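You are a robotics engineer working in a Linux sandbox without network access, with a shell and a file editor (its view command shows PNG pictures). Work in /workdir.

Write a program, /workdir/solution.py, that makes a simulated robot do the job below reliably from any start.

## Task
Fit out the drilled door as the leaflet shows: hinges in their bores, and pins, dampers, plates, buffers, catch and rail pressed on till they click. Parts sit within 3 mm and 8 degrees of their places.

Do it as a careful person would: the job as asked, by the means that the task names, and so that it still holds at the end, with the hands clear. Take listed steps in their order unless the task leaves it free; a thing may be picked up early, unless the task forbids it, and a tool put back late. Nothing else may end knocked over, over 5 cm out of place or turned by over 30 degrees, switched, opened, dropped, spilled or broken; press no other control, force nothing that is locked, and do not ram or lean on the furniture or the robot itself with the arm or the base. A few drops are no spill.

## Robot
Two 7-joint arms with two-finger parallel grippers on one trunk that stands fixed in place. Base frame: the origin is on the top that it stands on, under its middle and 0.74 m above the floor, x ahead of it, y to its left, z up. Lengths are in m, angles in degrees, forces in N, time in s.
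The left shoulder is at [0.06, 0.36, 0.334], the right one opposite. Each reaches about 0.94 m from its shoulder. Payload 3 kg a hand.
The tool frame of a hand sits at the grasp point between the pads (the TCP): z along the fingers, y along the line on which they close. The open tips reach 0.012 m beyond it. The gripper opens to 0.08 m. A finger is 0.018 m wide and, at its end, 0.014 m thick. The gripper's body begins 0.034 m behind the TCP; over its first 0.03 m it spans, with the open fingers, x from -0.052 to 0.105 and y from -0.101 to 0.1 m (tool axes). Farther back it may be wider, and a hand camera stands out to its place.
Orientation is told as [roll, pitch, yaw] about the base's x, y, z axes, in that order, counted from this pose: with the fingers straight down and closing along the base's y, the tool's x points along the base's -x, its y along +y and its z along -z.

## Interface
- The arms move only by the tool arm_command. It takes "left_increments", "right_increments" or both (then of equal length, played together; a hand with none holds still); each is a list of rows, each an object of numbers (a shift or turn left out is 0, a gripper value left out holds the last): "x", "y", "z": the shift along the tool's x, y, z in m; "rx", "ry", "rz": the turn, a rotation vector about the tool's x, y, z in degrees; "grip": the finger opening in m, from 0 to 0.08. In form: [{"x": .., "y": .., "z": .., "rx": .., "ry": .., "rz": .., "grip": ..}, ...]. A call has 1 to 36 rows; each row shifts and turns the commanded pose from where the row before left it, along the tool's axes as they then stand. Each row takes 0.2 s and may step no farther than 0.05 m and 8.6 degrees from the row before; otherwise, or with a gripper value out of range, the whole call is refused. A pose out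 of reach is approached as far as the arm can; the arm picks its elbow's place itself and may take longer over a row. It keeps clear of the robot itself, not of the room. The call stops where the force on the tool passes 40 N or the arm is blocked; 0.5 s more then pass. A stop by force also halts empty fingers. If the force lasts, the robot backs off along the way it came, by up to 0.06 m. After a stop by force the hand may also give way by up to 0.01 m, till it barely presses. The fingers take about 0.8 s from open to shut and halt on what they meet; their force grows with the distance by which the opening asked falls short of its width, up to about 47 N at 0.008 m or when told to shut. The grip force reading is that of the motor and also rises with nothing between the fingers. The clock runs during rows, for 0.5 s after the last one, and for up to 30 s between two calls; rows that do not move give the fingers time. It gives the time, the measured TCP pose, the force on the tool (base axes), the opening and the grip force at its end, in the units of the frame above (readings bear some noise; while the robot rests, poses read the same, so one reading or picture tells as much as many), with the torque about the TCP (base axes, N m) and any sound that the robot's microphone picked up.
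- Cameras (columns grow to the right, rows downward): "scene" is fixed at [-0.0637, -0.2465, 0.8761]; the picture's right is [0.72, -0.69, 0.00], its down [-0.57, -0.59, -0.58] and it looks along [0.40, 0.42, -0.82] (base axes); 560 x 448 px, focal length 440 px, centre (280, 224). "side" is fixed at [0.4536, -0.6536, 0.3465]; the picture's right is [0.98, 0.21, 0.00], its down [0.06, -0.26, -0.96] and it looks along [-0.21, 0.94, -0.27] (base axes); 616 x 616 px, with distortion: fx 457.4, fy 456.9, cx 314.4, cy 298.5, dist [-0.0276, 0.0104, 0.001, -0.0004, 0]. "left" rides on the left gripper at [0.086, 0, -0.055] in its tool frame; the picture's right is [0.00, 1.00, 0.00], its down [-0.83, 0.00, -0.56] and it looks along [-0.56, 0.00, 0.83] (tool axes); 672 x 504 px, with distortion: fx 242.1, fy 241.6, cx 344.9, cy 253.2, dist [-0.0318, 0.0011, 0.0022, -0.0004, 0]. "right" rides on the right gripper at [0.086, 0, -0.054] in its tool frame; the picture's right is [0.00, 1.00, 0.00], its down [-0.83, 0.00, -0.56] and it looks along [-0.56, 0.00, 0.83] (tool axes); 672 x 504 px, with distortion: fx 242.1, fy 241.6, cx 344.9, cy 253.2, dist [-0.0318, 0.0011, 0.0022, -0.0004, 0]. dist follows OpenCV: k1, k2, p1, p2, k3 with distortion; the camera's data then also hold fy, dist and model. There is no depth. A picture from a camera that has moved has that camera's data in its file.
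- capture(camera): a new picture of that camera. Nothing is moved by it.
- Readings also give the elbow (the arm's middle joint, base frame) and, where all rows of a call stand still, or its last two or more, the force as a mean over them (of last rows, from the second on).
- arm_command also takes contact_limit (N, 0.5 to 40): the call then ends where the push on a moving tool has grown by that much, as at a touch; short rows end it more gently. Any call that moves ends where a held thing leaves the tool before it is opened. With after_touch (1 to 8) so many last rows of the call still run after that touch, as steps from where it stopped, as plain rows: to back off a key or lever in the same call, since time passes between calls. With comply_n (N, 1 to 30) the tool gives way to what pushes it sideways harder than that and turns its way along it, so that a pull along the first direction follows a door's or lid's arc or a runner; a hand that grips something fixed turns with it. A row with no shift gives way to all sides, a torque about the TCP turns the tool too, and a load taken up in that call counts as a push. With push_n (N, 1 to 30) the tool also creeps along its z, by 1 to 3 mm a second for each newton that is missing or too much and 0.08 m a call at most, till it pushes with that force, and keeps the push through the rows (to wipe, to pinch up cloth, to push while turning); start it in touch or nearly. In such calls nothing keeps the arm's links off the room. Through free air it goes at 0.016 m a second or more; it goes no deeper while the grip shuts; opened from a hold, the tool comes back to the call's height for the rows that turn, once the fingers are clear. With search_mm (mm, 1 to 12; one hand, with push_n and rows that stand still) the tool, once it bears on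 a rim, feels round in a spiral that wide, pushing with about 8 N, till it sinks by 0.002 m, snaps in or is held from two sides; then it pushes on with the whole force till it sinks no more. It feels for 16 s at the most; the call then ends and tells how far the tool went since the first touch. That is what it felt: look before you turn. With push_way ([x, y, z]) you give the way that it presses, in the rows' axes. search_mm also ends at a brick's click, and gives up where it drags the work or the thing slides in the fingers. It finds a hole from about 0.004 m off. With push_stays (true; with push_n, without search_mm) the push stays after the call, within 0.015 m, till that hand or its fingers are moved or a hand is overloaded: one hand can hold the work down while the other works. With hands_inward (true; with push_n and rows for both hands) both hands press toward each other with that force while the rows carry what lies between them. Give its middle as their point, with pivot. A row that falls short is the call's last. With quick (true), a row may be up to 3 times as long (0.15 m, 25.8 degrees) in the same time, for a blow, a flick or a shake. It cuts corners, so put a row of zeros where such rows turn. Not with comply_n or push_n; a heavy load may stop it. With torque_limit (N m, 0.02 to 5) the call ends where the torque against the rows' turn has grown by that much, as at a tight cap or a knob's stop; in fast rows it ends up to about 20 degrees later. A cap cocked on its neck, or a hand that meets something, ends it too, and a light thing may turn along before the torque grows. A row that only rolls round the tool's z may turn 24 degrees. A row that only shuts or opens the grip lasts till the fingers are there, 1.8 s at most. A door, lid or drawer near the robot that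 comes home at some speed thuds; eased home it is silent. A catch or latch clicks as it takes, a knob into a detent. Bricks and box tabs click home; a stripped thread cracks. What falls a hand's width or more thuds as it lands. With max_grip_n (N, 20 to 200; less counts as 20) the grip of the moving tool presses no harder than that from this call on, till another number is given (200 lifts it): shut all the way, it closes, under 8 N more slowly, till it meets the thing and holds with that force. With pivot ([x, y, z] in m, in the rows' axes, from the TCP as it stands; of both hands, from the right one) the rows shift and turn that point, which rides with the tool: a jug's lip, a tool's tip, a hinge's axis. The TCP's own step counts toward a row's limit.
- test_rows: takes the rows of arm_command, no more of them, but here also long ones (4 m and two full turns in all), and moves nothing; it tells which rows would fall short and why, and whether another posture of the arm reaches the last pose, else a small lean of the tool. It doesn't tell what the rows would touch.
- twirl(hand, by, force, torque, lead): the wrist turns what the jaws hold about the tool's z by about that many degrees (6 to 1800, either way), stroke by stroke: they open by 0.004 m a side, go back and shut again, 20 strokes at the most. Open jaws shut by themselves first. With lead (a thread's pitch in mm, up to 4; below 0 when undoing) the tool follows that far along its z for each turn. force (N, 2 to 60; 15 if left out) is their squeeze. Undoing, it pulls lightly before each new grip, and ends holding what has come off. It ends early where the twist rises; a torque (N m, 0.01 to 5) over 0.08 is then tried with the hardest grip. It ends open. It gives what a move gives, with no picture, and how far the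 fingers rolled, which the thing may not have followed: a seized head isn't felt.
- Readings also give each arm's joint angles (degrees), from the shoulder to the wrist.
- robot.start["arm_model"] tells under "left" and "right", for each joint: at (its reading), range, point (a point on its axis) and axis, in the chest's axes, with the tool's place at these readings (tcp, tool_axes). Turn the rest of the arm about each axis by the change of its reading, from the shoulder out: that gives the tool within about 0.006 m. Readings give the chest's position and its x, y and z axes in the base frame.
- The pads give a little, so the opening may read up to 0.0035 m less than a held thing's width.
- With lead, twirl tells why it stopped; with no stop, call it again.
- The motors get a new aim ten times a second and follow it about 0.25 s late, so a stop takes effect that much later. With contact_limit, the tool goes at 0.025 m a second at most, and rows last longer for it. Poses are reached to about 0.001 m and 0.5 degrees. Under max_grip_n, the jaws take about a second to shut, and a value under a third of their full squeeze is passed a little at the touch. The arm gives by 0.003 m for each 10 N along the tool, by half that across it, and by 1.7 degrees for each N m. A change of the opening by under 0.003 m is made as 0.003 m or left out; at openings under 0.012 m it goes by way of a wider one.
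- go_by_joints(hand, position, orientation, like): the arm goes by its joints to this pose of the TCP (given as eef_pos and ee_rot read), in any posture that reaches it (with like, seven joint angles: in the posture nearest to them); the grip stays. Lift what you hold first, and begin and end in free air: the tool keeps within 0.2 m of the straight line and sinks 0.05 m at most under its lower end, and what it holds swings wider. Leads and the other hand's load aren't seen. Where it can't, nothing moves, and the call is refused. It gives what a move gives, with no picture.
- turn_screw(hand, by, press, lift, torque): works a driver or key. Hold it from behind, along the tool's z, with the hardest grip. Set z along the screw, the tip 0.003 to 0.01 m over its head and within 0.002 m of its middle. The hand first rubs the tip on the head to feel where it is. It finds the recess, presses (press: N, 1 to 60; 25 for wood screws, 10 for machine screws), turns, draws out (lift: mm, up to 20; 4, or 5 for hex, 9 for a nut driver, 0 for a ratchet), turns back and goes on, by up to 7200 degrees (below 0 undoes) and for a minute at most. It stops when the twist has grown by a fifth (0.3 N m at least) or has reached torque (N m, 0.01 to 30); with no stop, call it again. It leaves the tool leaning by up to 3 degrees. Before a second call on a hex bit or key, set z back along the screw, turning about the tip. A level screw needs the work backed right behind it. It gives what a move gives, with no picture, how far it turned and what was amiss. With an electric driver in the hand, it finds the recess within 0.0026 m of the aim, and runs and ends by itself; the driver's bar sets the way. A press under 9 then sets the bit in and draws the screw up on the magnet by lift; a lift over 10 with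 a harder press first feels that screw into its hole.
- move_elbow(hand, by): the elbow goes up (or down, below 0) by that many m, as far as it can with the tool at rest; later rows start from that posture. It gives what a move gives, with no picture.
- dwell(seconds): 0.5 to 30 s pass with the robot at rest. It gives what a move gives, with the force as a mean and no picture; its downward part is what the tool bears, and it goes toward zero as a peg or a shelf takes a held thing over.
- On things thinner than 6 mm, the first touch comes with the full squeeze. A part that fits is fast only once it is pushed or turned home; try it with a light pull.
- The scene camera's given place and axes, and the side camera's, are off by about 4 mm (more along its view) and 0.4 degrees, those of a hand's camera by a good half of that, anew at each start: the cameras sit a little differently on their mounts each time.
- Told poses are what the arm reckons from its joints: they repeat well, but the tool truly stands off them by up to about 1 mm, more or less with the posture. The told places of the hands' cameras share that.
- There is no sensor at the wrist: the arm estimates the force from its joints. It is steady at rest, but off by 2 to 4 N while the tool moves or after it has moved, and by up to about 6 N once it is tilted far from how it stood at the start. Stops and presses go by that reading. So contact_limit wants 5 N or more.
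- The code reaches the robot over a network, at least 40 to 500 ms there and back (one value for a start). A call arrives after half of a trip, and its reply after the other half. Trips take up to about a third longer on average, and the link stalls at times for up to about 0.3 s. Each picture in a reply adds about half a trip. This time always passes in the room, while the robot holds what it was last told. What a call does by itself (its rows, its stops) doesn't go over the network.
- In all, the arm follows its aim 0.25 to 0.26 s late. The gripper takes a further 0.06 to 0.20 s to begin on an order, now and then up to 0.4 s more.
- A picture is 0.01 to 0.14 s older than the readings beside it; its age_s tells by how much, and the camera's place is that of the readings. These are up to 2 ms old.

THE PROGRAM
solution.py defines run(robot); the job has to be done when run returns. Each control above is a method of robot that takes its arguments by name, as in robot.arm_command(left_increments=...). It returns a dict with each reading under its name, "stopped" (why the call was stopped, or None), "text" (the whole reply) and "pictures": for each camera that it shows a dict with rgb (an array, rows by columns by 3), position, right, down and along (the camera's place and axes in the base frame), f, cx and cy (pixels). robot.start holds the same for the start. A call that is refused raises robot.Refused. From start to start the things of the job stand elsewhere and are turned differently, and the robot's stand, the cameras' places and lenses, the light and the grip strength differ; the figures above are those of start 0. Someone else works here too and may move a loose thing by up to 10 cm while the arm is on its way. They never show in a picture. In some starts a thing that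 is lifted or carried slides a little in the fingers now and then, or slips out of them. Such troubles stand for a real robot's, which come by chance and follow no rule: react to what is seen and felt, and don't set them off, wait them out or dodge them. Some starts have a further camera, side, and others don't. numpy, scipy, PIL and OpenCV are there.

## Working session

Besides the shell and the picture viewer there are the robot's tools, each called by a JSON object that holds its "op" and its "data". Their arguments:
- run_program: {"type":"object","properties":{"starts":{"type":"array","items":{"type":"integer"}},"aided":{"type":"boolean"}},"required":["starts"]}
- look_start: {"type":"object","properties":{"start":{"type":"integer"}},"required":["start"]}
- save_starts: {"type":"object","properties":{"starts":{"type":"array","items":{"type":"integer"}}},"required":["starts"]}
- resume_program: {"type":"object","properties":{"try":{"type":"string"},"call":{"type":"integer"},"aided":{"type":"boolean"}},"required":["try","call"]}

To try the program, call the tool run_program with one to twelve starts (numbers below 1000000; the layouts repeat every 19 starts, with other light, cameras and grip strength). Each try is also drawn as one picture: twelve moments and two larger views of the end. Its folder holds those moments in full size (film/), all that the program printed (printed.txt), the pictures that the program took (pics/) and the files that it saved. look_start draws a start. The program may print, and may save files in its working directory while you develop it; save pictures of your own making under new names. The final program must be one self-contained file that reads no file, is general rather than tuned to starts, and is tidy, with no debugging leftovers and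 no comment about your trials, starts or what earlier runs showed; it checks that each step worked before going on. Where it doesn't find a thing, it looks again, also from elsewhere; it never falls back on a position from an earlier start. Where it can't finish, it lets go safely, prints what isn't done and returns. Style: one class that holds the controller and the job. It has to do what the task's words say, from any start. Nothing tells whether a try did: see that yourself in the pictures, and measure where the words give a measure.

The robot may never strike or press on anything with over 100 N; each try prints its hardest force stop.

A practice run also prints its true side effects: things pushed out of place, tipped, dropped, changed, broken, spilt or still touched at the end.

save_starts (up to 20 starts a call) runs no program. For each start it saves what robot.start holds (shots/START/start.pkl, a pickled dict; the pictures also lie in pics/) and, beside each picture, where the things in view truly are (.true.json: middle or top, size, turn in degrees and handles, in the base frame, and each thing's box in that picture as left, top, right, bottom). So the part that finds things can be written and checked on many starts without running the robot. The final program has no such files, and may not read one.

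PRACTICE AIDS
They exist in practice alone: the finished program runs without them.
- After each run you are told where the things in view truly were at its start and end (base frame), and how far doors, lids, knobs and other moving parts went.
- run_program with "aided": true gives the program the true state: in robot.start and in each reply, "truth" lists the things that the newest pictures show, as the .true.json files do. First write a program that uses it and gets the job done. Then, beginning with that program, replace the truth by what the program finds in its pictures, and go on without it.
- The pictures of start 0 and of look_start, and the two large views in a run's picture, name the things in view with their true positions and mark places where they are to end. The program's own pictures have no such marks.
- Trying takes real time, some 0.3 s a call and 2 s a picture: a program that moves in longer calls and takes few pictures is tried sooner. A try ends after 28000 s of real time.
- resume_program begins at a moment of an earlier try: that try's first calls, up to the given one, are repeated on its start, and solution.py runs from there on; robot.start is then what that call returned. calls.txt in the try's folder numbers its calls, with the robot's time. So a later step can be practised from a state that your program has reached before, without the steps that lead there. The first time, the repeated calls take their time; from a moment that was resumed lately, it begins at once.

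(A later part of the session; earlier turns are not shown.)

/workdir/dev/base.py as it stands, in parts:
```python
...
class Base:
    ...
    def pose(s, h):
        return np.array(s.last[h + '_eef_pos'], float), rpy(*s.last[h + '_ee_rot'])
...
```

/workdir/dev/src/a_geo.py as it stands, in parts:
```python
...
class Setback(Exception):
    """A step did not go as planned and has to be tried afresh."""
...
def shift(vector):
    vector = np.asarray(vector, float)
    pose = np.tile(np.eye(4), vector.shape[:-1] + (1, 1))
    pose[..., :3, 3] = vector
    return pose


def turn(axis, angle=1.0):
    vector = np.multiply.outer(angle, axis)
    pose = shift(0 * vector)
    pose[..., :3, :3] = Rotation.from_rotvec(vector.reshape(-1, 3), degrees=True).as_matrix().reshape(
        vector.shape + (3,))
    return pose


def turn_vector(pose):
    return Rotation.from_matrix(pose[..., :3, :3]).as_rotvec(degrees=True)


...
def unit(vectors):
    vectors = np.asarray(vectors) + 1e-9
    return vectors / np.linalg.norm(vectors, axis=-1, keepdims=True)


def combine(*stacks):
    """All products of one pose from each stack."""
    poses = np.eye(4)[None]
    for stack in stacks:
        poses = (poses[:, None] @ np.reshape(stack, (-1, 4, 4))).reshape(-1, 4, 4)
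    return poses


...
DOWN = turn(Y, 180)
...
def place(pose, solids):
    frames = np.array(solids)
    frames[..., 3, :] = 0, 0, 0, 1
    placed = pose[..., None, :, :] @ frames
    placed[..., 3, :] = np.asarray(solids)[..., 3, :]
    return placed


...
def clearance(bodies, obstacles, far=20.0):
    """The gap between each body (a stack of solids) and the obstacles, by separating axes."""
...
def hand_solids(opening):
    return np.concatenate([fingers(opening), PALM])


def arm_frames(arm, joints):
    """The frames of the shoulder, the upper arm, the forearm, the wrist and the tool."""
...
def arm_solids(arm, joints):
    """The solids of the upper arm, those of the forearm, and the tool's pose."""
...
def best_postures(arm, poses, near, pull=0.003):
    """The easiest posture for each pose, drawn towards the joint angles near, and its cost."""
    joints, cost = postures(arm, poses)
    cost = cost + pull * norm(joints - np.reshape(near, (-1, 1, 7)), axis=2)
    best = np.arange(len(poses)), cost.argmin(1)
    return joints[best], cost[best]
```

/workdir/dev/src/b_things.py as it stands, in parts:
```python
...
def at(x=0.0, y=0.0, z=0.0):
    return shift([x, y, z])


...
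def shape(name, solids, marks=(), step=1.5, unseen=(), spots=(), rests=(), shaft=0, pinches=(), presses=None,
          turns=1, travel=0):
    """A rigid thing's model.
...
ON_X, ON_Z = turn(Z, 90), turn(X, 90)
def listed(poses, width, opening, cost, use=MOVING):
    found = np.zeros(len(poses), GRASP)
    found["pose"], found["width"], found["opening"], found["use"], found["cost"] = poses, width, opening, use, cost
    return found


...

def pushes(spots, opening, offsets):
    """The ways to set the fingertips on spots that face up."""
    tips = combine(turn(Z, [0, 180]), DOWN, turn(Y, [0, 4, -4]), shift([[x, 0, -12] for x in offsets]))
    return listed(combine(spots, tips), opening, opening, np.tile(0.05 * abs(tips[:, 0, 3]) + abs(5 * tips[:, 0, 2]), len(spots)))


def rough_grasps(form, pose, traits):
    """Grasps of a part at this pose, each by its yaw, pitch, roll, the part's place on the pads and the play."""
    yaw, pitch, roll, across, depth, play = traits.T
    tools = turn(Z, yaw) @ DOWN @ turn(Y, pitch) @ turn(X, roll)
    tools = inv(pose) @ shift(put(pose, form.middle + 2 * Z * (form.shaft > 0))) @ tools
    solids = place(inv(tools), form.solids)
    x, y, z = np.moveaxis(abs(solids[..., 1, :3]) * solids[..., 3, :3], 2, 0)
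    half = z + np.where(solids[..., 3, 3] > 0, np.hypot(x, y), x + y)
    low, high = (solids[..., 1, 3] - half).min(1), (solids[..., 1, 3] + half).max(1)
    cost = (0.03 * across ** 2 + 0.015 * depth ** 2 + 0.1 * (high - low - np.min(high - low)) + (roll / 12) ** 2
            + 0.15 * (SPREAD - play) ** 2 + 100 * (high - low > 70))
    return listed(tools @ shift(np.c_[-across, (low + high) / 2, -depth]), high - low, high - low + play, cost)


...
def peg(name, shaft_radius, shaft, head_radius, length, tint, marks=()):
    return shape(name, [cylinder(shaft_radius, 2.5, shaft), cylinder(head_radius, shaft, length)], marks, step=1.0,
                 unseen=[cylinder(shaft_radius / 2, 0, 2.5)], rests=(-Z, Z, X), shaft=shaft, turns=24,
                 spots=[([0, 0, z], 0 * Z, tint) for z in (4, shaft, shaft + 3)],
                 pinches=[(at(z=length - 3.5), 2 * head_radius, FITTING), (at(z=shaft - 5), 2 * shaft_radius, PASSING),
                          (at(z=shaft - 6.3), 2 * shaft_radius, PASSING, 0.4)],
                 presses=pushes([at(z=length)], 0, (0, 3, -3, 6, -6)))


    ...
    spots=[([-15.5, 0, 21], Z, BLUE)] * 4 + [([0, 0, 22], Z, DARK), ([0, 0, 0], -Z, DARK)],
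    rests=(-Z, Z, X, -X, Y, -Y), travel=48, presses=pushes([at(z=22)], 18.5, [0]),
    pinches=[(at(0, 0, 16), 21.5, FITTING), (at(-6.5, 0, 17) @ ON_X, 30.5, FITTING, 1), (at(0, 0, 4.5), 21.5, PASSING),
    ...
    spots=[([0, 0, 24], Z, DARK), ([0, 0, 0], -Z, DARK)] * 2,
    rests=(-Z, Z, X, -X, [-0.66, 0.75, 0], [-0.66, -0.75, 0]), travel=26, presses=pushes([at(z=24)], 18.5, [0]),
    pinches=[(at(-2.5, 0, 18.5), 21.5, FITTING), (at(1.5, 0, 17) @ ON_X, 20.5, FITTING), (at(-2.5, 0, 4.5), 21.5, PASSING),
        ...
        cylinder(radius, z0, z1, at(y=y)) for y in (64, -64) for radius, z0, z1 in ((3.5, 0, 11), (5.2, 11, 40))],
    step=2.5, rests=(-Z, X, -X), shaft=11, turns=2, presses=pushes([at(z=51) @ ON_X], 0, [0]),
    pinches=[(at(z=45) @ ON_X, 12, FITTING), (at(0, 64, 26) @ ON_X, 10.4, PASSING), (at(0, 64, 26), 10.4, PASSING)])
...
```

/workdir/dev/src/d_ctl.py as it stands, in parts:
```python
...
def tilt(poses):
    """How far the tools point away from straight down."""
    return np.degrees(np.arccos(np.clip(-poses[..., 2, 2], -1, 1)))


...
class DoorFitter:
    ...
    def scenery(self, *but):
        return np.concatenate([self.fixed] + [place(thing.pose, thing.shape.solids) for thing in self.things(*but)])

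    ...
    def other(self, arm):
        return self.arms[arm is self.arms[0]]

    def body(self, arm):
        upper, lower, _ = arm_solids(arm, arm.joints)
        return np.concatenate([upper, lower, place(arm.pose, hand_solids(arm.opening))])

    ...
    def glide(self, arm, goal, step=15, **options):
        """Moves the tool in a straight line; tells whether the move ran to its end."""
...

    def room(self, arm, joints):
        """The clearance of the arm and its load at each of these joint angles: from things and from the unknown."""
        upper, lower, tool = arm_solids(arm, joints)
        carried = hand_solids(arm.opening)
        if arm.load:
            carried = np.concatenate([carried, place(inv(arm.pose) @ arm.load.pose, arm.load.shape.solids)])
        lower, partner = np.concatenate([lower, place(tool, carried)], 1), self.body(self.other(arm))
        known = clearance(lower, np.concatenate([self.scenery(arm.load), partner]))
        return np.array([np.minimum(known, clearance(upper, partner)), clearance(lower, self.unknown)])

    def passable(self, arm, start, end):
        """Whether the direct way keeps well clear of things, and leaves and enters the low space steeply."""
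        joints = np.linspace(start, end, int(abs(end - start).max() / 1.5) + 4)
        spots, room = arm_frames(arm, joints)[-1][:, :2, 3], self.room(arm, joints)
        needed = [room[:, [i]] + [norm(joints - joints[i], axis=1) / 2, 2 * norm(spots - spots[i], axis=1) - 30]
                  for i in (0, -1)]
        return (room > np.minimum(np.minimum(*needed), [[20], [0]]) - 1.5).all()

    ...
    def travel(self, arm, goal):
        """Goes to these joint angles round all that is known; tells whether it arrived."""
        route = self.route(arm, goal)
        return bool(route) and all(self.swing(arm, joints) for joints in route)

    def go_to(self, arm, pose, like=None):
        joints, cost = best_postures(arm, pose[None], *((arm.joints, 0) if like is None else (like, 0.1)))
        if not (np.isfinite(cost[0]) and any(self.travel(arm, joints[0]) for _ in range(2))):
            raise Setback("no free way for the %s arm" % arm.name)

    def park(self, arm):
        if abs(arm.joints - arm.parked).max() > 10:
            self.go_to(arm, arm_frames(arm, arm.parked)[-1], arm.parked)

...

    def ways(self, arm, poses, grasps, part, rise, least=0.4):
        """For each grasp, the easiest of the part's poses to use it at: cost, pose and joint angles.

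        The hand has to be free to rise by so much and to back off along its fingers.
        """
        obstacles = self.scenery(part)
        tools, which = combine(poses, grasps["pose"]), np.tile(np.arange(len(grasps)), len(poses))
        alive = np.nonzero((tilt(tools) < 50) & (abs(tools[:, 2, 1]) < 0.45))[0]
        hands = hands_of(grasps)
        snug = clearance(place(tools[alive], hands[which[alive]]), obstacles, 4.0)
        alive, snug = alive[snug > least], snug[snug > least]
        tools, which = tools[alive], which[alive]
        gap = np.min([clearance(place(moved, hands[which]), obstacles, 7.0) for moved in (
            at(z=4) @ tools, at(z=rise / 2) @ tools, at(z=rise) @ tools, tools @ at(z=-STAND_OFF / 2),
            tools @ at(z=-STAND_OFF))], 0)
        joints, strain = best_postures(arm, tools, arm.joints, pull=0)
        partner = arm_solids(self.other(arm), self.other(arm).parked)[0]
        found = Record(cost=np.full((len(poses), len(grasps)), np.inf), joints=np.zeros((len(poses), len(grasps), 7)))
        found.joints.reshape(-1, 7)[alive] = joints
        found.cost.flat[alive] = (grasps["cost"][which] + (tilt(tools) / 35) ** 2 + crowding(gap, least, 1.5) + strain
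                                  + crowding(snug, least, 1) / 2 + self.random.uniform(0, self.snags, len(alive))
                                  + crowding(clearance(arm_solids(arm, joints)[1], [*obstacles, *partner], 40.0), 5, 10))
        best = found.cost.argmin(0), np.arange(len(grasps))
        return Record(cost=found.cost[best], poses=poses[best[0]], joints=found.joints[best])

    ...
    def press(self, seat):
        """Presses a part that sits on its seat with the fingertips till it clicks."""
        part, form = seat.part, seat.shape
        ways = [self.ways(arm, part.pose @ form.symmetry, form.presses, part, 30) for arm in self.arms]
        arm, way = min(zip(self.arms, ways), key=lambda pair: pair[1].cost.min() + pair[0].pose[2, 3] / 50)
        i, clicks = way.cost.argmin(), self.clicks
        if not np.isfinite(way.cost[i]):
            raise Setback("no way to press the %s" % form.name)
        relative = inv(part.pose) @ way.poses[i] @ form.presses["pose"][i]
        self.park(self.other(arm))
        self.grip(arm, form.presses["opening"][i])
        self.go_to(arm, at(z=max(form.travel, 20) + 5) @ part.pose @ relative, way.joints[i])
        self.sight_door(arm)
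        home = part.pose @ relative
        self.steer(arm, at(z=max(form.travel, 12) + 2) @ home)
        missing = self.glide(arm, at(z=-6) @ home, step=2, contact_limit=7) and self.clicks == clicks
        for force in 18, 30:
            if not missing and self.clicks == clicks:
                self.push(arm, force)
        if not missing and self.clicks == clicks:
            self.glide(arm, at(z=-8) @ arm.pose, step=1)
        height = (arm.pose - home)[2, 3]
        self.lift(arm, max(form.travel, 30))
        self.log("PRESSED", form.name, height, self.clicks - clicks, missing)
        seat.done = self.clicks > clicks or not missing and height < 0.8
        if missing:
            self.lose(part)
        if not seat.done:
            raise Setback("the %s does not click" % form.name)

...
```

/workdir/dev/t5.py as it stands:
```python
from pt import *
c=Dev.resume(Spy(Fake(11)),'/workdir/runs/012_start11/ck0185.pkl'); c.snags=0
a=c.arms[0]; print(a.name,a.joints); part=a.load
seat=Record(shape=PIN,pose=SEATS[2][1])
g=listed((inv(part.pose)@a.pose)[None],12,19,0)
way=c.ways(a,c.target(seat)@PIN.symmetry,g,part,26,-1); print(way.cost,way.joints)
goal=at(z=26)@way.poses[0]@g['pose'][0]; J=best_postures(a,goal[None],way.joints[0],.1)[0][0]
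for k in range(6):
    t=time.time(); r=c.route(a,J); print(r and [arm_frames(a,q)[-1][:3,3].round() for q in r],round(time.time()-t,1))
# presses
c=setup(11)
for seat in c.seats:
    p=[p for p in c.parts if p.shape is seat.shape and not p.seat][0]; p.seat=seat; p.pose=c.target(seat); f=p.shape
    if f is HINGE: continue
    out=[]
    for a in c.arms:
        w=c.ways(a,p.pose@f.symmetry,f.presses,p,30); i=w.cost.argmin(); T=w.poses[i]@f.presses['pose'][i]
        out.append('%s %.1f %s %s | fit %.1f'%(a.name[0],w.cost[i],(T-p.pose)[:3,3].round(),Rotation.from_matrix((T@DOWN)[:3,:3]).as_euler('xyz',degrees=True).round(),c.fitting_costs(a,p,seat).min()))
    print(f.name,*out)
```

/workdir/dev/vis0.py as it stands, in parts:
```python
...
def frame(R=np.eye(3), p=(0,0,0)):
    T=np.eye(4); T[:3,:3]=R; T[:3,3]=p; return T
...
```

```bash
cd /workdir/dev; python3 - <<'EOF'
p='src/b_things.py'; s=open(p).read()
a=s.index('def pushes('); b=s.index('def rough_grasps')
s=s[:a]+'''def pushes(spot, opening, leans=()):
    """The ways to set the fingertips on a spot that faces up: squarely, or leaning with their edge on it."""
    poses, costs = [DOWN], [0]
    for lean, beyond, side in product(leans, (0, 2.5, 5), (1, -1)):
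        poses.append(at(side * beyond) @ DOWN @ turn(Y, side * lean) @ at(side * 9))
        costs.append(0.3 + beyond * lean / 50 + 0.3 * (beyond == 0))
    return listed(combine(spot, turn(Z, [0, 180]), poses, at(z=-12)), opening, opening, costs * 2)


'''+s[b:]
s=s.replace("pushes([at(z=length)], 0, (0, 3, -3, 6, -6))","pushes(at(z=length), 0, (1, 6, 12, 20, 27))")
s=s.replace("pushes([at(z=22)], 18.5, [0])","pushes(at(z=22), 18.5)").replace("pushes([at(z=24)], 18.5, [0])","pushes(at(z=24), 18.5)").replace("pushes([at(z=51) @ ON_X], 0, [0])","pushes(at(z=51) @ ON_X, 0)")
open(p,'w').write(s)
EOF
cat > t6.py <<'EOF'
exec(open('t5.py').read().split('for k in range(6)')[0])
print('J',J,'room ends',c.room(a,np.array([a.joints,J])))
JJ=np.linspace(a.joints,J,12); print(np.c_[arm_frames(a,JJ)[-1][:,:3,3],c.room(a,JJ).T,tilt(arm_frames(a,JJ)[-1])])
T=arm_frames(a,J)[-1]
for h in 25,50,80,120,200:
    q,cost=best_postures(a,(at(z=h)@T)[None],J,.05); print(h,q[0],cost,c.room(a,q).T,c.passable(a,q[0],J),c.passable(a,a.joints,q[0]))
    JJ=np.linspace(q[0],J,12); print('    ',c.room(a,JJ)[0],c.room(a,JJ)[1])
EOF
export OMP_NUM_THREADS=1; python3 t6.py; python3 t5.py | tail -12
```

```text
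left [-43.7  17.6  65.8 150.9  82.6  62.2  57.6]
[2.3] [[ 31.8  10.9 -19.6 161.4  75.2  18.7  29. ]]
J [ 30.5   3.3 -20.2 165.2  61.1  18.   41. ] room ends [[ 20.    6. ]
 [ 20.  -45.2]]
[[354.9  44.6 187.9  20.   20.   77.6]
 [350.4  67.6 153.3  20.    0.7  70.8]
 [347.   93.3 124.1  20.  -18.2  64.1]
 [345.2 121.1 100.4  20.  -33.4  57.5]
 [345.  149.9  82.3  20.  -42.6  51.1]
 [346.5 178.9  69.3  18.1 -46.2  44.9]
 [349.3 207.4  61.1   4.3 -48.5  38.9]
 [353.2 234.8  57.1  -7.7 -50.1  33.2]
 [357.7 260.6  56.6 -11.2 -49.4  27.9]
 [362.6 284.5  58.8 -16.6 -46.1  23. ]
 [367.4 306.4  63.1 -10.5 -48.3  18.6]
 [371.7 326.2  68.6   6.  -45.2  14.8]]
25 [ 17.8  -4.  -10.2 168.3  46.6  19.4  53. ] [2.7] [[  6.1 -20.2]] False False
     [6.1 5.6 5.1 4.8 4.6 4.5 4.5 4.6 4.8 5.1 5.5 6. ] [-20.2 -22.5 -24.8 -27.2 -29.5 -31.8 -34.1 -36.4 -38.6 -40.8 -43.  -45.2]
50 [ 21.9 -11.3 -18.1 170.5  31.3  22.1  65. ] [3.9] [[14.1  4.8]] False False
     [14.1 12.8  9.7  8.7  4.3  3.7  3.7  3.9  4.2  4.6  5.3  6. ] [  4.8   0.5  -3.8  -8.2 -12.7 -17.3 -21.9 -26.5 -31.1 -35.8 -40.5 -45.2]
80 [ -0.8 -18.    5.1 170.3  33.3  30.9  65. ] [4.8] [[20. 20.]] False False
     [20.  20.  20.  15.7  8.4  2.   0.5 -1.5 -6.2 -3.1  0.9  6. ] [ 20.   20.   20.   15.5   8.3   0.7  -7.  -14.9 -22.8 -30.5 -38.  -45.2]
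120 [ -1.5 -26.7   3.7 169.7  26.5  39.5  71. ] [5.2] [[20. 20.]] False False
     [20.  20.  20.  20.  20.  20.  13.4  1.4 -3.1 -8.4 -2.3  6. ] [ 20.   20.   20.   20.   20.   20.   13.5   1.5 -10.7 -22.7 -34.3 -45.2]
200 [ -4.1 -38.9   3.5 164.7  20.6  56.2  77. ] [5.3] [[20. 20.]] False True
     [20.  20.  20.  20.  20.  20.  20.  20.  12.  -6.  -6.6  6. ] [ 20.   20.   20.   20.   20.   20.   20.   20.   12.4  -8.1 -27.5 -45.2]
pin l 2.0 [-2.  8. 34.] [ -0.  -1. 105.] | fit 2.9 r 2.1 [-2.  8. 34.] [ -0.  -1. 105.] | fit 3.4
pin l 1.8 [-4. -8. 34.] [   0.   -1. -120.] | fit 2.5 r 1.8 [-6. -6. 34.] [   0.   -1. -135.] | fit 2.5
pin l 1.4 [-6.  6. 34.] [  0.  -1. 135.] | fit 2.6 r 1.3 [-4.  8. 34.] [  0.  -1. 120.] | fit 2.1
pin l 1.1 [-4. -8. 34.] [   0.   -1. -120.] | fit 1.9 r 1.3 [-6. -6. 34.] [   0.   -1. -135.] | fit 2.2
damper l 3.3 [ 0.  0. 34.] [  0.  -0. 180.] | fit 1.0 r 3.4 [ 0.  0. 34.] [  0.  -0. 180.] | fit 1.5
damper l 2.7 [ 0.  0. 34.] [ 0. -0.  0.] | fit 0.8 r 2.8 [ 0.  0. 34.] [  0.  -0. 180.] | fit 0.9
plate l 2.7 [ 0.  0. 36.] [ 0. -0.  0.] | fit 1.3 r 2.6 [ 0.  0. 36.] [  0.  -0. 180.] | fit 1.4
plate l 2.0 [ 0.  0. 36.] [ 0. -0.  0.] | fit 0.7 r 2.1 [ 0.  0. 36.] [  0.  -0. 180.] | fit 0.8
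buffer l 7.6 [ 1.  0. 34.] [  0. -20. 180.] | fit 4.4 r inf [ 0.  0. 32.] [ 0. -0.  0.] | fit inf
buffer l 0.8 [ 0.  0. 32.] [   0.   -0. -150.] | fit 1.5 r 0.5 [ 0.  0. 32.] [  0.  -0. 120.] | fit 1.2
catch l 2.6 [ 0.  0. 34.] [ 0. -0. -0.] | fit 3.0 r 0.6 [ 0.  0. 34.] [  0.  -0. 120.] | fit 1.3
rail l 3.2 [ 0.  0. 63.] [ 0. -0. 90.] | fit 2.1 r 0.7 [ 0.  0. 63.] [ 0. -0. 90.] | fit 1.0
```

```bash
cd /workdir/dev; python3 - <<'EOF'
p='src/d_ctl.py'; s=open(p).read()
s=s.replace('''    def room(self, arm, joints):
        """The clearance of the arm and its load at each of these joint angles: from things and from the unknown."""
        upper, lower, tool = arm_solids(arm, joints)
        carried = hand_solids(arm.opening)
        if arm.load:
            carried = np.concatenate([carried, place(inv(arm.pose) @ arm.load.pose, arm.load.shape.solids)])
        lower, partner = np.concatenate([lower, place(tool, carried)], 1), self.body(self.other(arm))
''','''    def carried(self, arm):
        """The solids of the hand and its load, in the tool's frame."""
        load = [place(inv(arm.pose) @ arm.load.pose, arm.load.shape.solids)] if arm.load else []
        return np.concatenate([hand_solids(arm.opening), *load])

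    def gateway(self, arm, pose, like):
        """Where a free, straight way up from a tool pose leaves the low space, and the joint angles there."""
        carried = self.carried(arm)
        depth = -clearance(place(pose, carried), self.unknown)
        if not 0 < depth < 150:
            return pose, None
        slants = np.vstack([Z, unit(Z / 10 - pose[:3, 2]), (turn(Z, np.arange(0, 360, 45)) @ turn(Y, 20))[:, :3, 2]])
        trails = shift(np.linspace(0, slants * (depth + 4) / np.maximum(slants[:, 2:], 0.6), 9, axis=1)) @ pose
        gaps = clearance(place(trails, carried), [*self.scenery(arm.load), *self.body(self.other(arm))])
        joints, cost = best_postures(arm, trails[:, -1], like, pull=0.03)
        cost += 3 * np.exp(-gaps[:, 1:].min(1) / 4) + 3 * np.exp(-gaps[:, -1] / 8) + 5 * (1 - slants[:, 2])
        return trails[cost.argmin(), -1], joints[cost.argmin()] if np.isfinite(cost.min()) else None

    def room(self, arm, joints):
        """The clearance of the arm and its load at each of these joint angles: from things and from the unknown."""
        upper, lower, tool = arm_solids(arm, joints)
        lower, partner = np.concatenate([lower, place(tool, self.carried(arm))], 1), self.body(self.other(arm))
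''')
s=s.replace('''        route = self.route(arm, goal)
        return bool''','''        way_out, joints = self.gateway(arm, arm.pose, arm.joints)
        if joints is not None:
            self.glide(arm, way_out, step=20)
        route = self.route(arm, goal)
        return bool''')
s=s.replace('''        if not (np.isfinite(cost[0]) and any(self.travel(arm, joints[0]) for _ in range(2))):
            raise Setback("no free way for the %s arm" % arm.name)
''','''        entry = self.gateway(arm, pose, joints[0])[1]
        if not (np.isfinite(cost[0]) and any(self.travel(arm, joints[0] if entry is None else entry) for _ in range(2))
                and (entry is None or self.glide(arm, pose))):
            raise Setback("no free way for the %s arm" % arm.name)
''')
s=s.replace('''        self.go_to(arm, at(z=max(form.travel, 20) + 5) @ part.pose @ relative, way.joints[i])
''','''        self.go_near(arm, at(z=max(form.travel, 20) + 5) @ part.pose @ relative, way.joints[i])
''')
s=s.replace('''    def park(self, arm):''','''    def go_near(self, arm, pose, like):
        """Goes straight to a pose if that is a small, free step, and else by way of the open space."""
        change = inv(arm.pose) @ pose
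        trail = arm.pose @ shift(np.linspace(0, change[:3, 3], 8)) @ turn(np.linspace(0, turn_vector(change), 8))
        gaps = clearance(place(trail, self.carried(arm)), self.scenery(arm.load))
        if norm(change[:3, 3]) > 45 or abs(like - arm.joints).max() > 50 or gaps.min() < min(gaps[0], gaps[-1], 6) - 1:
            self.go_to(arm, pose, like)
        else:
            self.glide(arm, pose)

    def park(self, arm):''')
s=s.replace('''        ways = [self.ways(arm, part.pose @ form.symmetry, form.presses, part, 30) for arm in self.arms]
''','''        ways = [self.ways(arm, part.pose @ form.symmetry, form.presses, part, 30, pull=0.015) for arm in self.arms]
''')
s=s.replace("key=lambda pair: pair[1].cost.min() + pair[0].pose[2, 3] / 50)","key=lambda pair: pair[1].cost.min())")
s=s.replace("def ways(self, arm, poses, grasps, part, rise, least=0.4):","def ways(self, arm, poses, grasps, part, rise, least=0.4, pull=0):")
s=s.replace("joints, strain = best_postures(arm, tools, arm.joints, pull=0)\n        partner","joints, strain = best_postures(arm, tools, arm.joints, pull)\n        partner")
open(p,'w').write(s)
EOF
cat > t6.py <<'EOF'
exec(open('t5.py').read().split('for k in range(6)')[0])
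P,E=c.gateway(a,goal,J); print(J,E,P[:3,3],goal[:3,3])
for k in range(4):
    t=time.time(); r=c.route(a,E); print(r and [arm_frames(a,q)[-1][:3,3].round() for q in r],round(time.time()-t,1))
EOF
export OMP_NUM_THREADS=1; python3 t6.py
```

```text
left [-43.7  17.6  65.8 150.9  82.6  62.2  57.6]
[2.3] [[ 31.8  10.9 -19.6 161.4  75.2  18.7  29. ]]
[ 30.5   3.3 -20.2 165.2  61.1  18.   41. ] [  5.7  -8.5  -2.9 167.5  36.7  24.6  59. ] [384.3 338.9 117.8] [371.7 326.2  68.6]
[array([394., 304., 221.]), array([384., 339., 118.])] 0.1
[array([337., 416., 193.]), array([384., 339., 118.])] 0.2
[array([346., 364., 172.]), array([384., 339., 118.])] 0.1
[array([384., 339., 238.]), array([384., 339., 118.])] 0.2
```

{"op": "run_program", "data": {"starts": [11,4], "aided": true}}

```text
start 11: the program ran to its end; ended at 2001 s after 1161 calls; force stops 16, the hardest at 46 N; side effects: none; picture: runs/014_start11/film.png
truly, at the start (base frame, m): cup hinge middle [0.39, 0.564, 0.044], turned -12.0 degrees; cup hinge middle [0.325, 0.445, 0.044], turned -90.0 degrees; hinge damper middle [0.325, 0.598, 0.011], turned 173.0 degrees; cross plate middle [0.222, 0.482, 0.021], turned 107.0 degrees; hinge damper middle [0.127, 0.534, 0.011], turned -100.0 degrees; cross plate middle [0.229, 0.573, 0.021], turned 50.0 degrees; locking pin middle [0.195, -0.045, 0.024], turned -90.0 degrees; locking pin middle [0.164, -0.088, 0.015], turned 64.0 degrees; locking pin middle [0.287, -0.045, 0.024], turned -90.0 degrees; locking pin middle [0.271, -0.088, 0.015], turned 65.0 degrees; door buffer middle [0.271, -0.165, 0.016], turned 172.0 degrees; door buffer middle [0.449, -0.075, 0.016], turned 85.0 degrees; catch button middle [0.156, -0.178, 0.02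], turned -30.0 degrees; glove rail middle [0.31, -0.12, 0.04], turned 0.0 degrees; door leaflet middle [0.565, 0.195, 0.133], turned -90.0 degrees; green kit board middle [0.31, 0.195, 0.013], turned -90.0 degrees
truly, at the end (base frame, m): cup hinge middle [0.38, 0.095, 0.05], turned -90.0 degrees; cup hinge middle [0.381, 0.305, 0.05], turned -90.0 degrees; hinge damper middle [0.383, 0.095, 0.048], turned -90.0 degrees; cross plate middle [0.391, 0.095, 0.071], turned -89.0 degrees; hinge damper middle [0.383, 0.305, 0.048], turned -89.0 degrees; cross plate middle [0.392, 0.305, 0.071], turned -91.0 degrees; locking pin middle [0.374, 0.119, 0.029], turned 76.0 degrees; locking pin middle [0.374, 0.071, 0.028], turned 40.0 degrees; locking pin middle [0.374, 0.329, 0.029], turned 165.0 degrees; locking pin middle [0.374, 0.281, 0.028], turned 77.0 degrees; door buffer middle [0.205, 0.057, 0.034], turned -14.0 degrees; door buffer middle [0.203, 0.355, 0.028], turned 128.0 degrees; catch button middle [0.156, -0.177, 0.02], turned -30.0 degrees; glove rail middle [0.311, -0.119, 0.04], turned 0.0 degrees; chopstick middle [0.176, -0.57, 0.002], turned -90.0 degrees; chopstick middle [0.16, -0.57, 0.002], turned -90.0 degrees
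Stopped: the buffer does not click
Not fitted: buffer, catch, rail

start 4: the program ran to its end; ended at 2807 s after 1353 calls; force stops 5, the hardest at 43 N; side effects: none; picture: runs/014_start4/film.png
truly, at the start (base frame, m): cup hinge middle [0.43, 0.299, 0.044], turned -81.0 degrees; cup hinge middle [0.325, 0.295, 0.044], turned -90.0 degrees; hinge damper middle [0.44, 0.404, 0.02], turned -15.0 degrees; cross plate middle [0.25, 0.319, 0.021], turned -18.0 degrees; hinge damper middle [0.362, 0.48, 0.011], turned -127.0 degrees; cross plate middle [0.319, 0.426, 0.021], turned 159.0 degrees; locking pin middle [0.136, -0.248, 0.006], turned 93.0 degrees; locking pin middle [0.241, -0.195, 0.024], turned -90.0 degrees; locking pin middle [0.258, -0.229, 0.015], turned -118.0 degrees; locking pin middle [0.32, -0.242, 0.015], turned 14.0 degrees; door buffer middle [0.383, -0.299, 0.016], turned -136.0 degrees; door buffer middle [0.273, -0.319, 0.016], turned -29.0 degrees; catch button middle [0.218, -0.314, 0.02], turned 174.0 degrees; glove rail middle [0.31, -0.27, 0.04], turned 0.0 degrees; door leaflet middle [0.583, 0.071, 0.133], turned -91.0 degrees; green kit board middle [0.31, 0.045, 0.013], turned -90.0 degrees
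truly, at the end (base frame, m): cup hinge middle [0.381, -0.06, 0.05], turned -90.0 degrees; cup hinge middle [0.38, 0.15, 0.05], turned -90.0 degrees; hinge damper middle [0.383, -0.06, 0.048], turned -90.0 degrees; cross plate middle [0.391, 0.151, 0.071], turned 91.0 degrees; hinge damper middle [0.382, 0.15, 0.048], turned -89.0 degrees; cross plate middle [0.391, -0.06, 0.071], turned 91.0 degrees; locking pin middle [0.374, -0.083, 0.028], turned -44.0 degrees; locking pin middle [0.373, 0.175, 0.028], turned -164.0 degrees; locking pin middle [0.373, 0.127, 0.028], turned 67.0 degrees; locking pin middle [0.374, -0.035, 0.028], turned -90.0 degrees; door buffer middle [0.202, -0.11, 0.028], turned -129.0 degrees; door buffer middle [0.201, 0.2, 0.028], turned -179.0 degrees; catch button middle [0.219, -0.315, 0.02], turned 173.0 degrees; glove rail middle [0.311, -0.27, 0.04], turned 0.0 degrees; chopstick middle [0.176, -0.72, 0.002], turned -90.0 degrees; chopstick middle [0.16, -0.72, 0.002], turned -90.0 degrees
Stopped: no free way for the right arm
Not fitted: catch, rail
```

```bash
cd /workdir; for r in 014_start11 014_start4; do echo == $r; awk '/^#[0-9]/{n=$1;t=$2} /SETBACK|SEATED|PRESSED|pushed|searched|REFUSED/{print n,t,$0}' runs/$r/log.txt | sed 's/  */ /g' | cut -c1-110; done
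```

```text
== 014_start11
#100 t223 pushed 0.29 [ 0.7 -0.1] 0
#102 t226 SEATED hinge True
#140 t288 searched -2.12 [1.1 2.6]
#140 t288 pushed -2.12 [1.1 2.6] 0
#142 t290 SEATED hinge True
#164 t324 #- go_by_joints REFUSED it found no way there; nothing moved {'hand': 'left', 'position': [0.338, 0.
#167 t331 SETBACK no place to look from
#171 t335 SETBACK no place to look from
#175 t340 SETBACK no place to look from
#179 t345 SETBACK no place to look from
#225 t436 pushed -1.05 [-0.1 1.2] 1
#227 t440 SEATED pin True
#309 t587 #- go_by_joints REFUSED it found no way there; nothing moved {'hand': 'left', 'position': [0.322, 0.
#329 t620 pushed -2.02 [-0.3 -0. ] 1
#331 t623 SEATED pin True
#372 t688 searched 4.17 [-1.3 2.4]
#374 t692 pushed -0.6 [-1. 1.1] 0
#376 t694 SEATED pin False
#386 t704 PRESSED pin 1.96 1 False
#402 t738 #- go_by_joints REFUSED it found no way there; nothing moved {'hand': 'right', 'position': [0.163, -
#402 t738 #- go_by_joints REFUSED it found no way there; nothing moved {'hand': 'right', 'position': [0.163, -
#402 t738 SETBACK no free way for the right arm
#420 t779 #- go_by_joints REFUSED it found no way there; nothing moved {'hand': 'right', 'position': [0.163, -
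#420 t779 #- go_by_joints REFUSED it found no way there; nothing moved {'hand': 'right', 'position': [0.163, -
#420 t779 SETBACK no free way for the right arm
#434 t801 SETBACK the pin is not where it was
#448 t866 SETBACK the pin is not where it was
#511 t997 pushed 4.25 [0.9 1.2] 0
#513 t1001 SEATED pin False
#525 t1015 PRESSED pin 1.38 1 False
#562 t1085 SETBACK the damper has slipped away
#603 t1152 pushed 0.56 [0.7 1.1] 1
#605 t1155 SEATED damper True
#638 t1214 pushed -0.01 [-0.3 -0.2] 1
#640 t1217 SEATED damper True
#677 t1271 pushed -0.18 [ 1.5 -0.6] 1
#679 t1274 SEATED plate True
#704 t1311 #- go_by_joints REFUSED it found no way there; nothing moved {'hand': 'left', 'position': [0.486, 0
#704 t1311 #- go_by_joints REFUSED it found no way there; nothing moved {'hand': 'left', 'position': [0.473, 0
#704 t1311 SETBACK no free way for the left arm
#722 t1347 searched 2.3 [-0.4 -2.4]
#723 t1349 pushed 0.2 [ 0.5 -2.4] 1
#725 t1352 SEATED plate True
#740 t1379 SETBACK the buffer has been moved
#834 t1524 pushed -1.1 [-0.1 0.4] 1
#836 t1527 SEATED buffer True
#895 t1622 SETBACK the buffer has slid in the fingers
#908 t1646 SETBACK the buffer has been moved
#939 t1690 SETBACK the buffer has slipped away
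#968 t1748 SETBACK the buffer has been moved
#998 t1792 pushed 1.8 [0.7 3.2] 0
#1000 t1795 SEATED buffer False
#1012 t1809 PRESSED buffer 3.42 0 False
#1012 t1809 SETBACK the buffer does not click
#1021 t1822 PRESSED buffer 3.6 0 False
#1021 t1822 SETBACK the buffer does not click
#1031 t1834 PRESSED buffer 3.7 0 False
#1031 t1834 SETBACK the buffer does not click
#1040 t1847 PRESSED buffer 3.13 0 False
#1040 t1847 SETBACK the buffer does not click
#1049 t1860 PRESSED buffer 3.53 0 False
#1049 t1860 SETBACK the buffer does not click
#1058 t1872 PRESSED buffer 3.1 0 False
#1058 t1872 SETBACK the buffer does not click
#1067 t1884 PRESSED buffer 3.41 0 False
#1067 t1884 SETBACK the buffer does not click
#1078 t1899 PRESSED buffer 3.49 0 False
#1078 t1899 SETBACK the buffer does not click
#1088 t1913 PRESSED buffer 3.54 0 False
#1088 t1913 SETBACK the buffer does not click
#1098 t1926 PRESSED buffer 3.56 0 False
#1098 t1926 SETBACK the buffer does not click
#1109 t1941 PRESSED buffer 3.61 0 False
#1109 t1941 SETBACK the buffer does not click
#1119 t1954 PRESSED buffer 3.53 0 False
#1119 t1954 SETBACK the buffer does not click
#1128 t1966 PRESSED buffer 3.53 0 False
#1128 t1966 SETBACK the buffer does not click
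#1139 t1982 PRESSED buffer 3.21 0 False
#1139 t1982 SETBACK the buffer does not click
#1150 t1996 PRESSED buffer 3.66 0 False
#1150 t1996 SETBACK the buffer does not click
== 014_start4
#101 t256 pushed 0.08 [1. 0.3] 0
#103 t258 SEATED hinge True
#131 t307 pushed -0.0 [0.6 0.2] 0
#133 t310 SEATED hinge True
#285 t670 SETBACK the fingers do not close on the pin
#310 t715 SETBACK the door has been moved
#320 t734 #- go_by_joints REFUSED it found no way there; nothing moved {'hand': 'left', 'position': [0.378, 0.
#320 t734 #- go_by_joints REFUSED it found no way there; nothing moved {'hand': 'left', 'position': [0.416, 0.
#320 t734 SETBACK no free way for the left arm
#334 t762 pushed -1.15 [ 0.2 -0.5] 1
#336 t766 SEATED pin True
#357 t815 SETBACK the pin has been moved
#452 t1004 pushed 4.92 [2. 1.9] 0
#454 t1007 SEATED pin False
#465 t1023 PRESSED pin 4.7 0 False
#465 t1023 SETBACK the pin does not click
#476 t1040 PRESSED pin 4.42 0 False
#476 t1040 SETBACK the pin does not click
#484 t1053 PRESSED pin 0.67 1 False
#569 t1221 pushed -0.23 [0.7 0.9] 1
#571 t1225 SEATED pin True
#711 t1525 SETBACK no free way for the left arm
#718 t1543 SETBACK the door has been moved
#738 t1576 pushed -1.05 [0.4 0.8] 1
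#740 t1579 SEATED pin True
#773 t1642 pushed 0.46 [0.5 0.3] 1
#775 t1646 SEATED damper True
#802 t1699 pushed 1.84 [ 0.4 -0. ] 0
#804 t1702 SEATED damper False
#814 t1722 PRESSED damper 1.08 1 False
#871 t1832 searched 0.04 [-1. 0.4]
#872 t1835 pushed -0.34 [0.8 0.7] 0
#874 t1838 SEATED plate False
#886 t1858 PRESSED plate 0.55 0 False
#942 t1964 pushed 0.09 [1.3 0. ] 0
#944 t1968 SEATED plate False
#955 t1988 PRESSED plate 0.58 0 False
#1040 t2150 pushed 0.29 [0.4 0.2] 1
#1042 t2154 SEATED buffer True
#1121 t2307 #- go_by_joints REFUSED it found no way there; nothing moved {'hand': 'right', 'position': [0.202,
#1121 t2307 #- go_by_joints REFUSED it found no way there; nothing moved {'hand': 'right', 'position': [0.202,
#1121 t2307 SETBACK no free way for the right arm
#1121 t2307 #- go_by_joints REFUSED it found no way there; nothing moved {'hand': 'right', 'position': [0.209,
#1121 t2307 #- go_by_joints REFUSED it found no way there; nothing moved {'hand': 'right', 'position': [0.209,
#1121 t2307 SETBACK no free way for the right arm
#1121 t2307 #- go_by_joints REFUSED it found no way there; nothing moved {'hand': 'right', 'position': [0.209,
#1121 t2307 #- go_by_joints REFUSED it found no way there; nothing moved {'hand': 'right', 'position': [0.209,
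#1121 t2307 SETBACK no free way for the right arm
#1121 t2307 #- go_by_joints REFUSED it found no way there; nothing moved {'hand': 'right', 'position': [0.216,
#1121 t2307 #- go_by_joints REFUSED it found no way there; nothing moved {'hand': 'right', 'position': [0.216,
#1121 t2307 SETBACK no free way for the right arm
#1158 t2378 pushed -2.57 [-0.8 -0.4] 0
#1160 t2382 SEATED buffer False
#1170 t2396 PRESSED buffer 0.44 1 False
#1190 t2438 SETBACK the catch has been moved
#1219 t2499 SETBACK the catch has been moved
#1244 t2551 SETBACK the catch has been moved
#1259 t2583 #- go_by_joints REFUSED it found no way there; nothing moved {'hand': 'right', 'position': [0.23, 
#1259 t2583 #- go_by_joints REFUSED it found no way there; nothing moved {'hand': 'right', 'position': [0.23, 
#1259 t2583 SETBACK no free way for the right arm
#1306 t2689 SETBACK no catch within reach
#1333 t2762 SETBACK no free way for the right arm
#1333 t2762 SETBACK no free way for the right arm
#1333 t2762 SETBACK no free way for the right arm
#1333 t2762 SETBACK no free way for the right arm
#1333 t2762 SETBACK no free way for the right arm
#1333 t2762 SETBACK no free way for the right arm
#1333 t2762 SETBACK no free way for the right arm
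#1333 t2762 SETBACK no free way for the right arm
#1333 t2762 SETBACK the hands cannot meet
#1333 t2762 SETBACK the hands cannot meet
#1333 t2762 SETBACK the hands cannot meet
#1333 t2762 SETBACK the hands cannot meet
#1333 t2762 SETBACK no free way for the right arm
#1333 t2762 SETBACK no free way for the right arm
#1333 t2762 SETBACK no free way for the right arm
```

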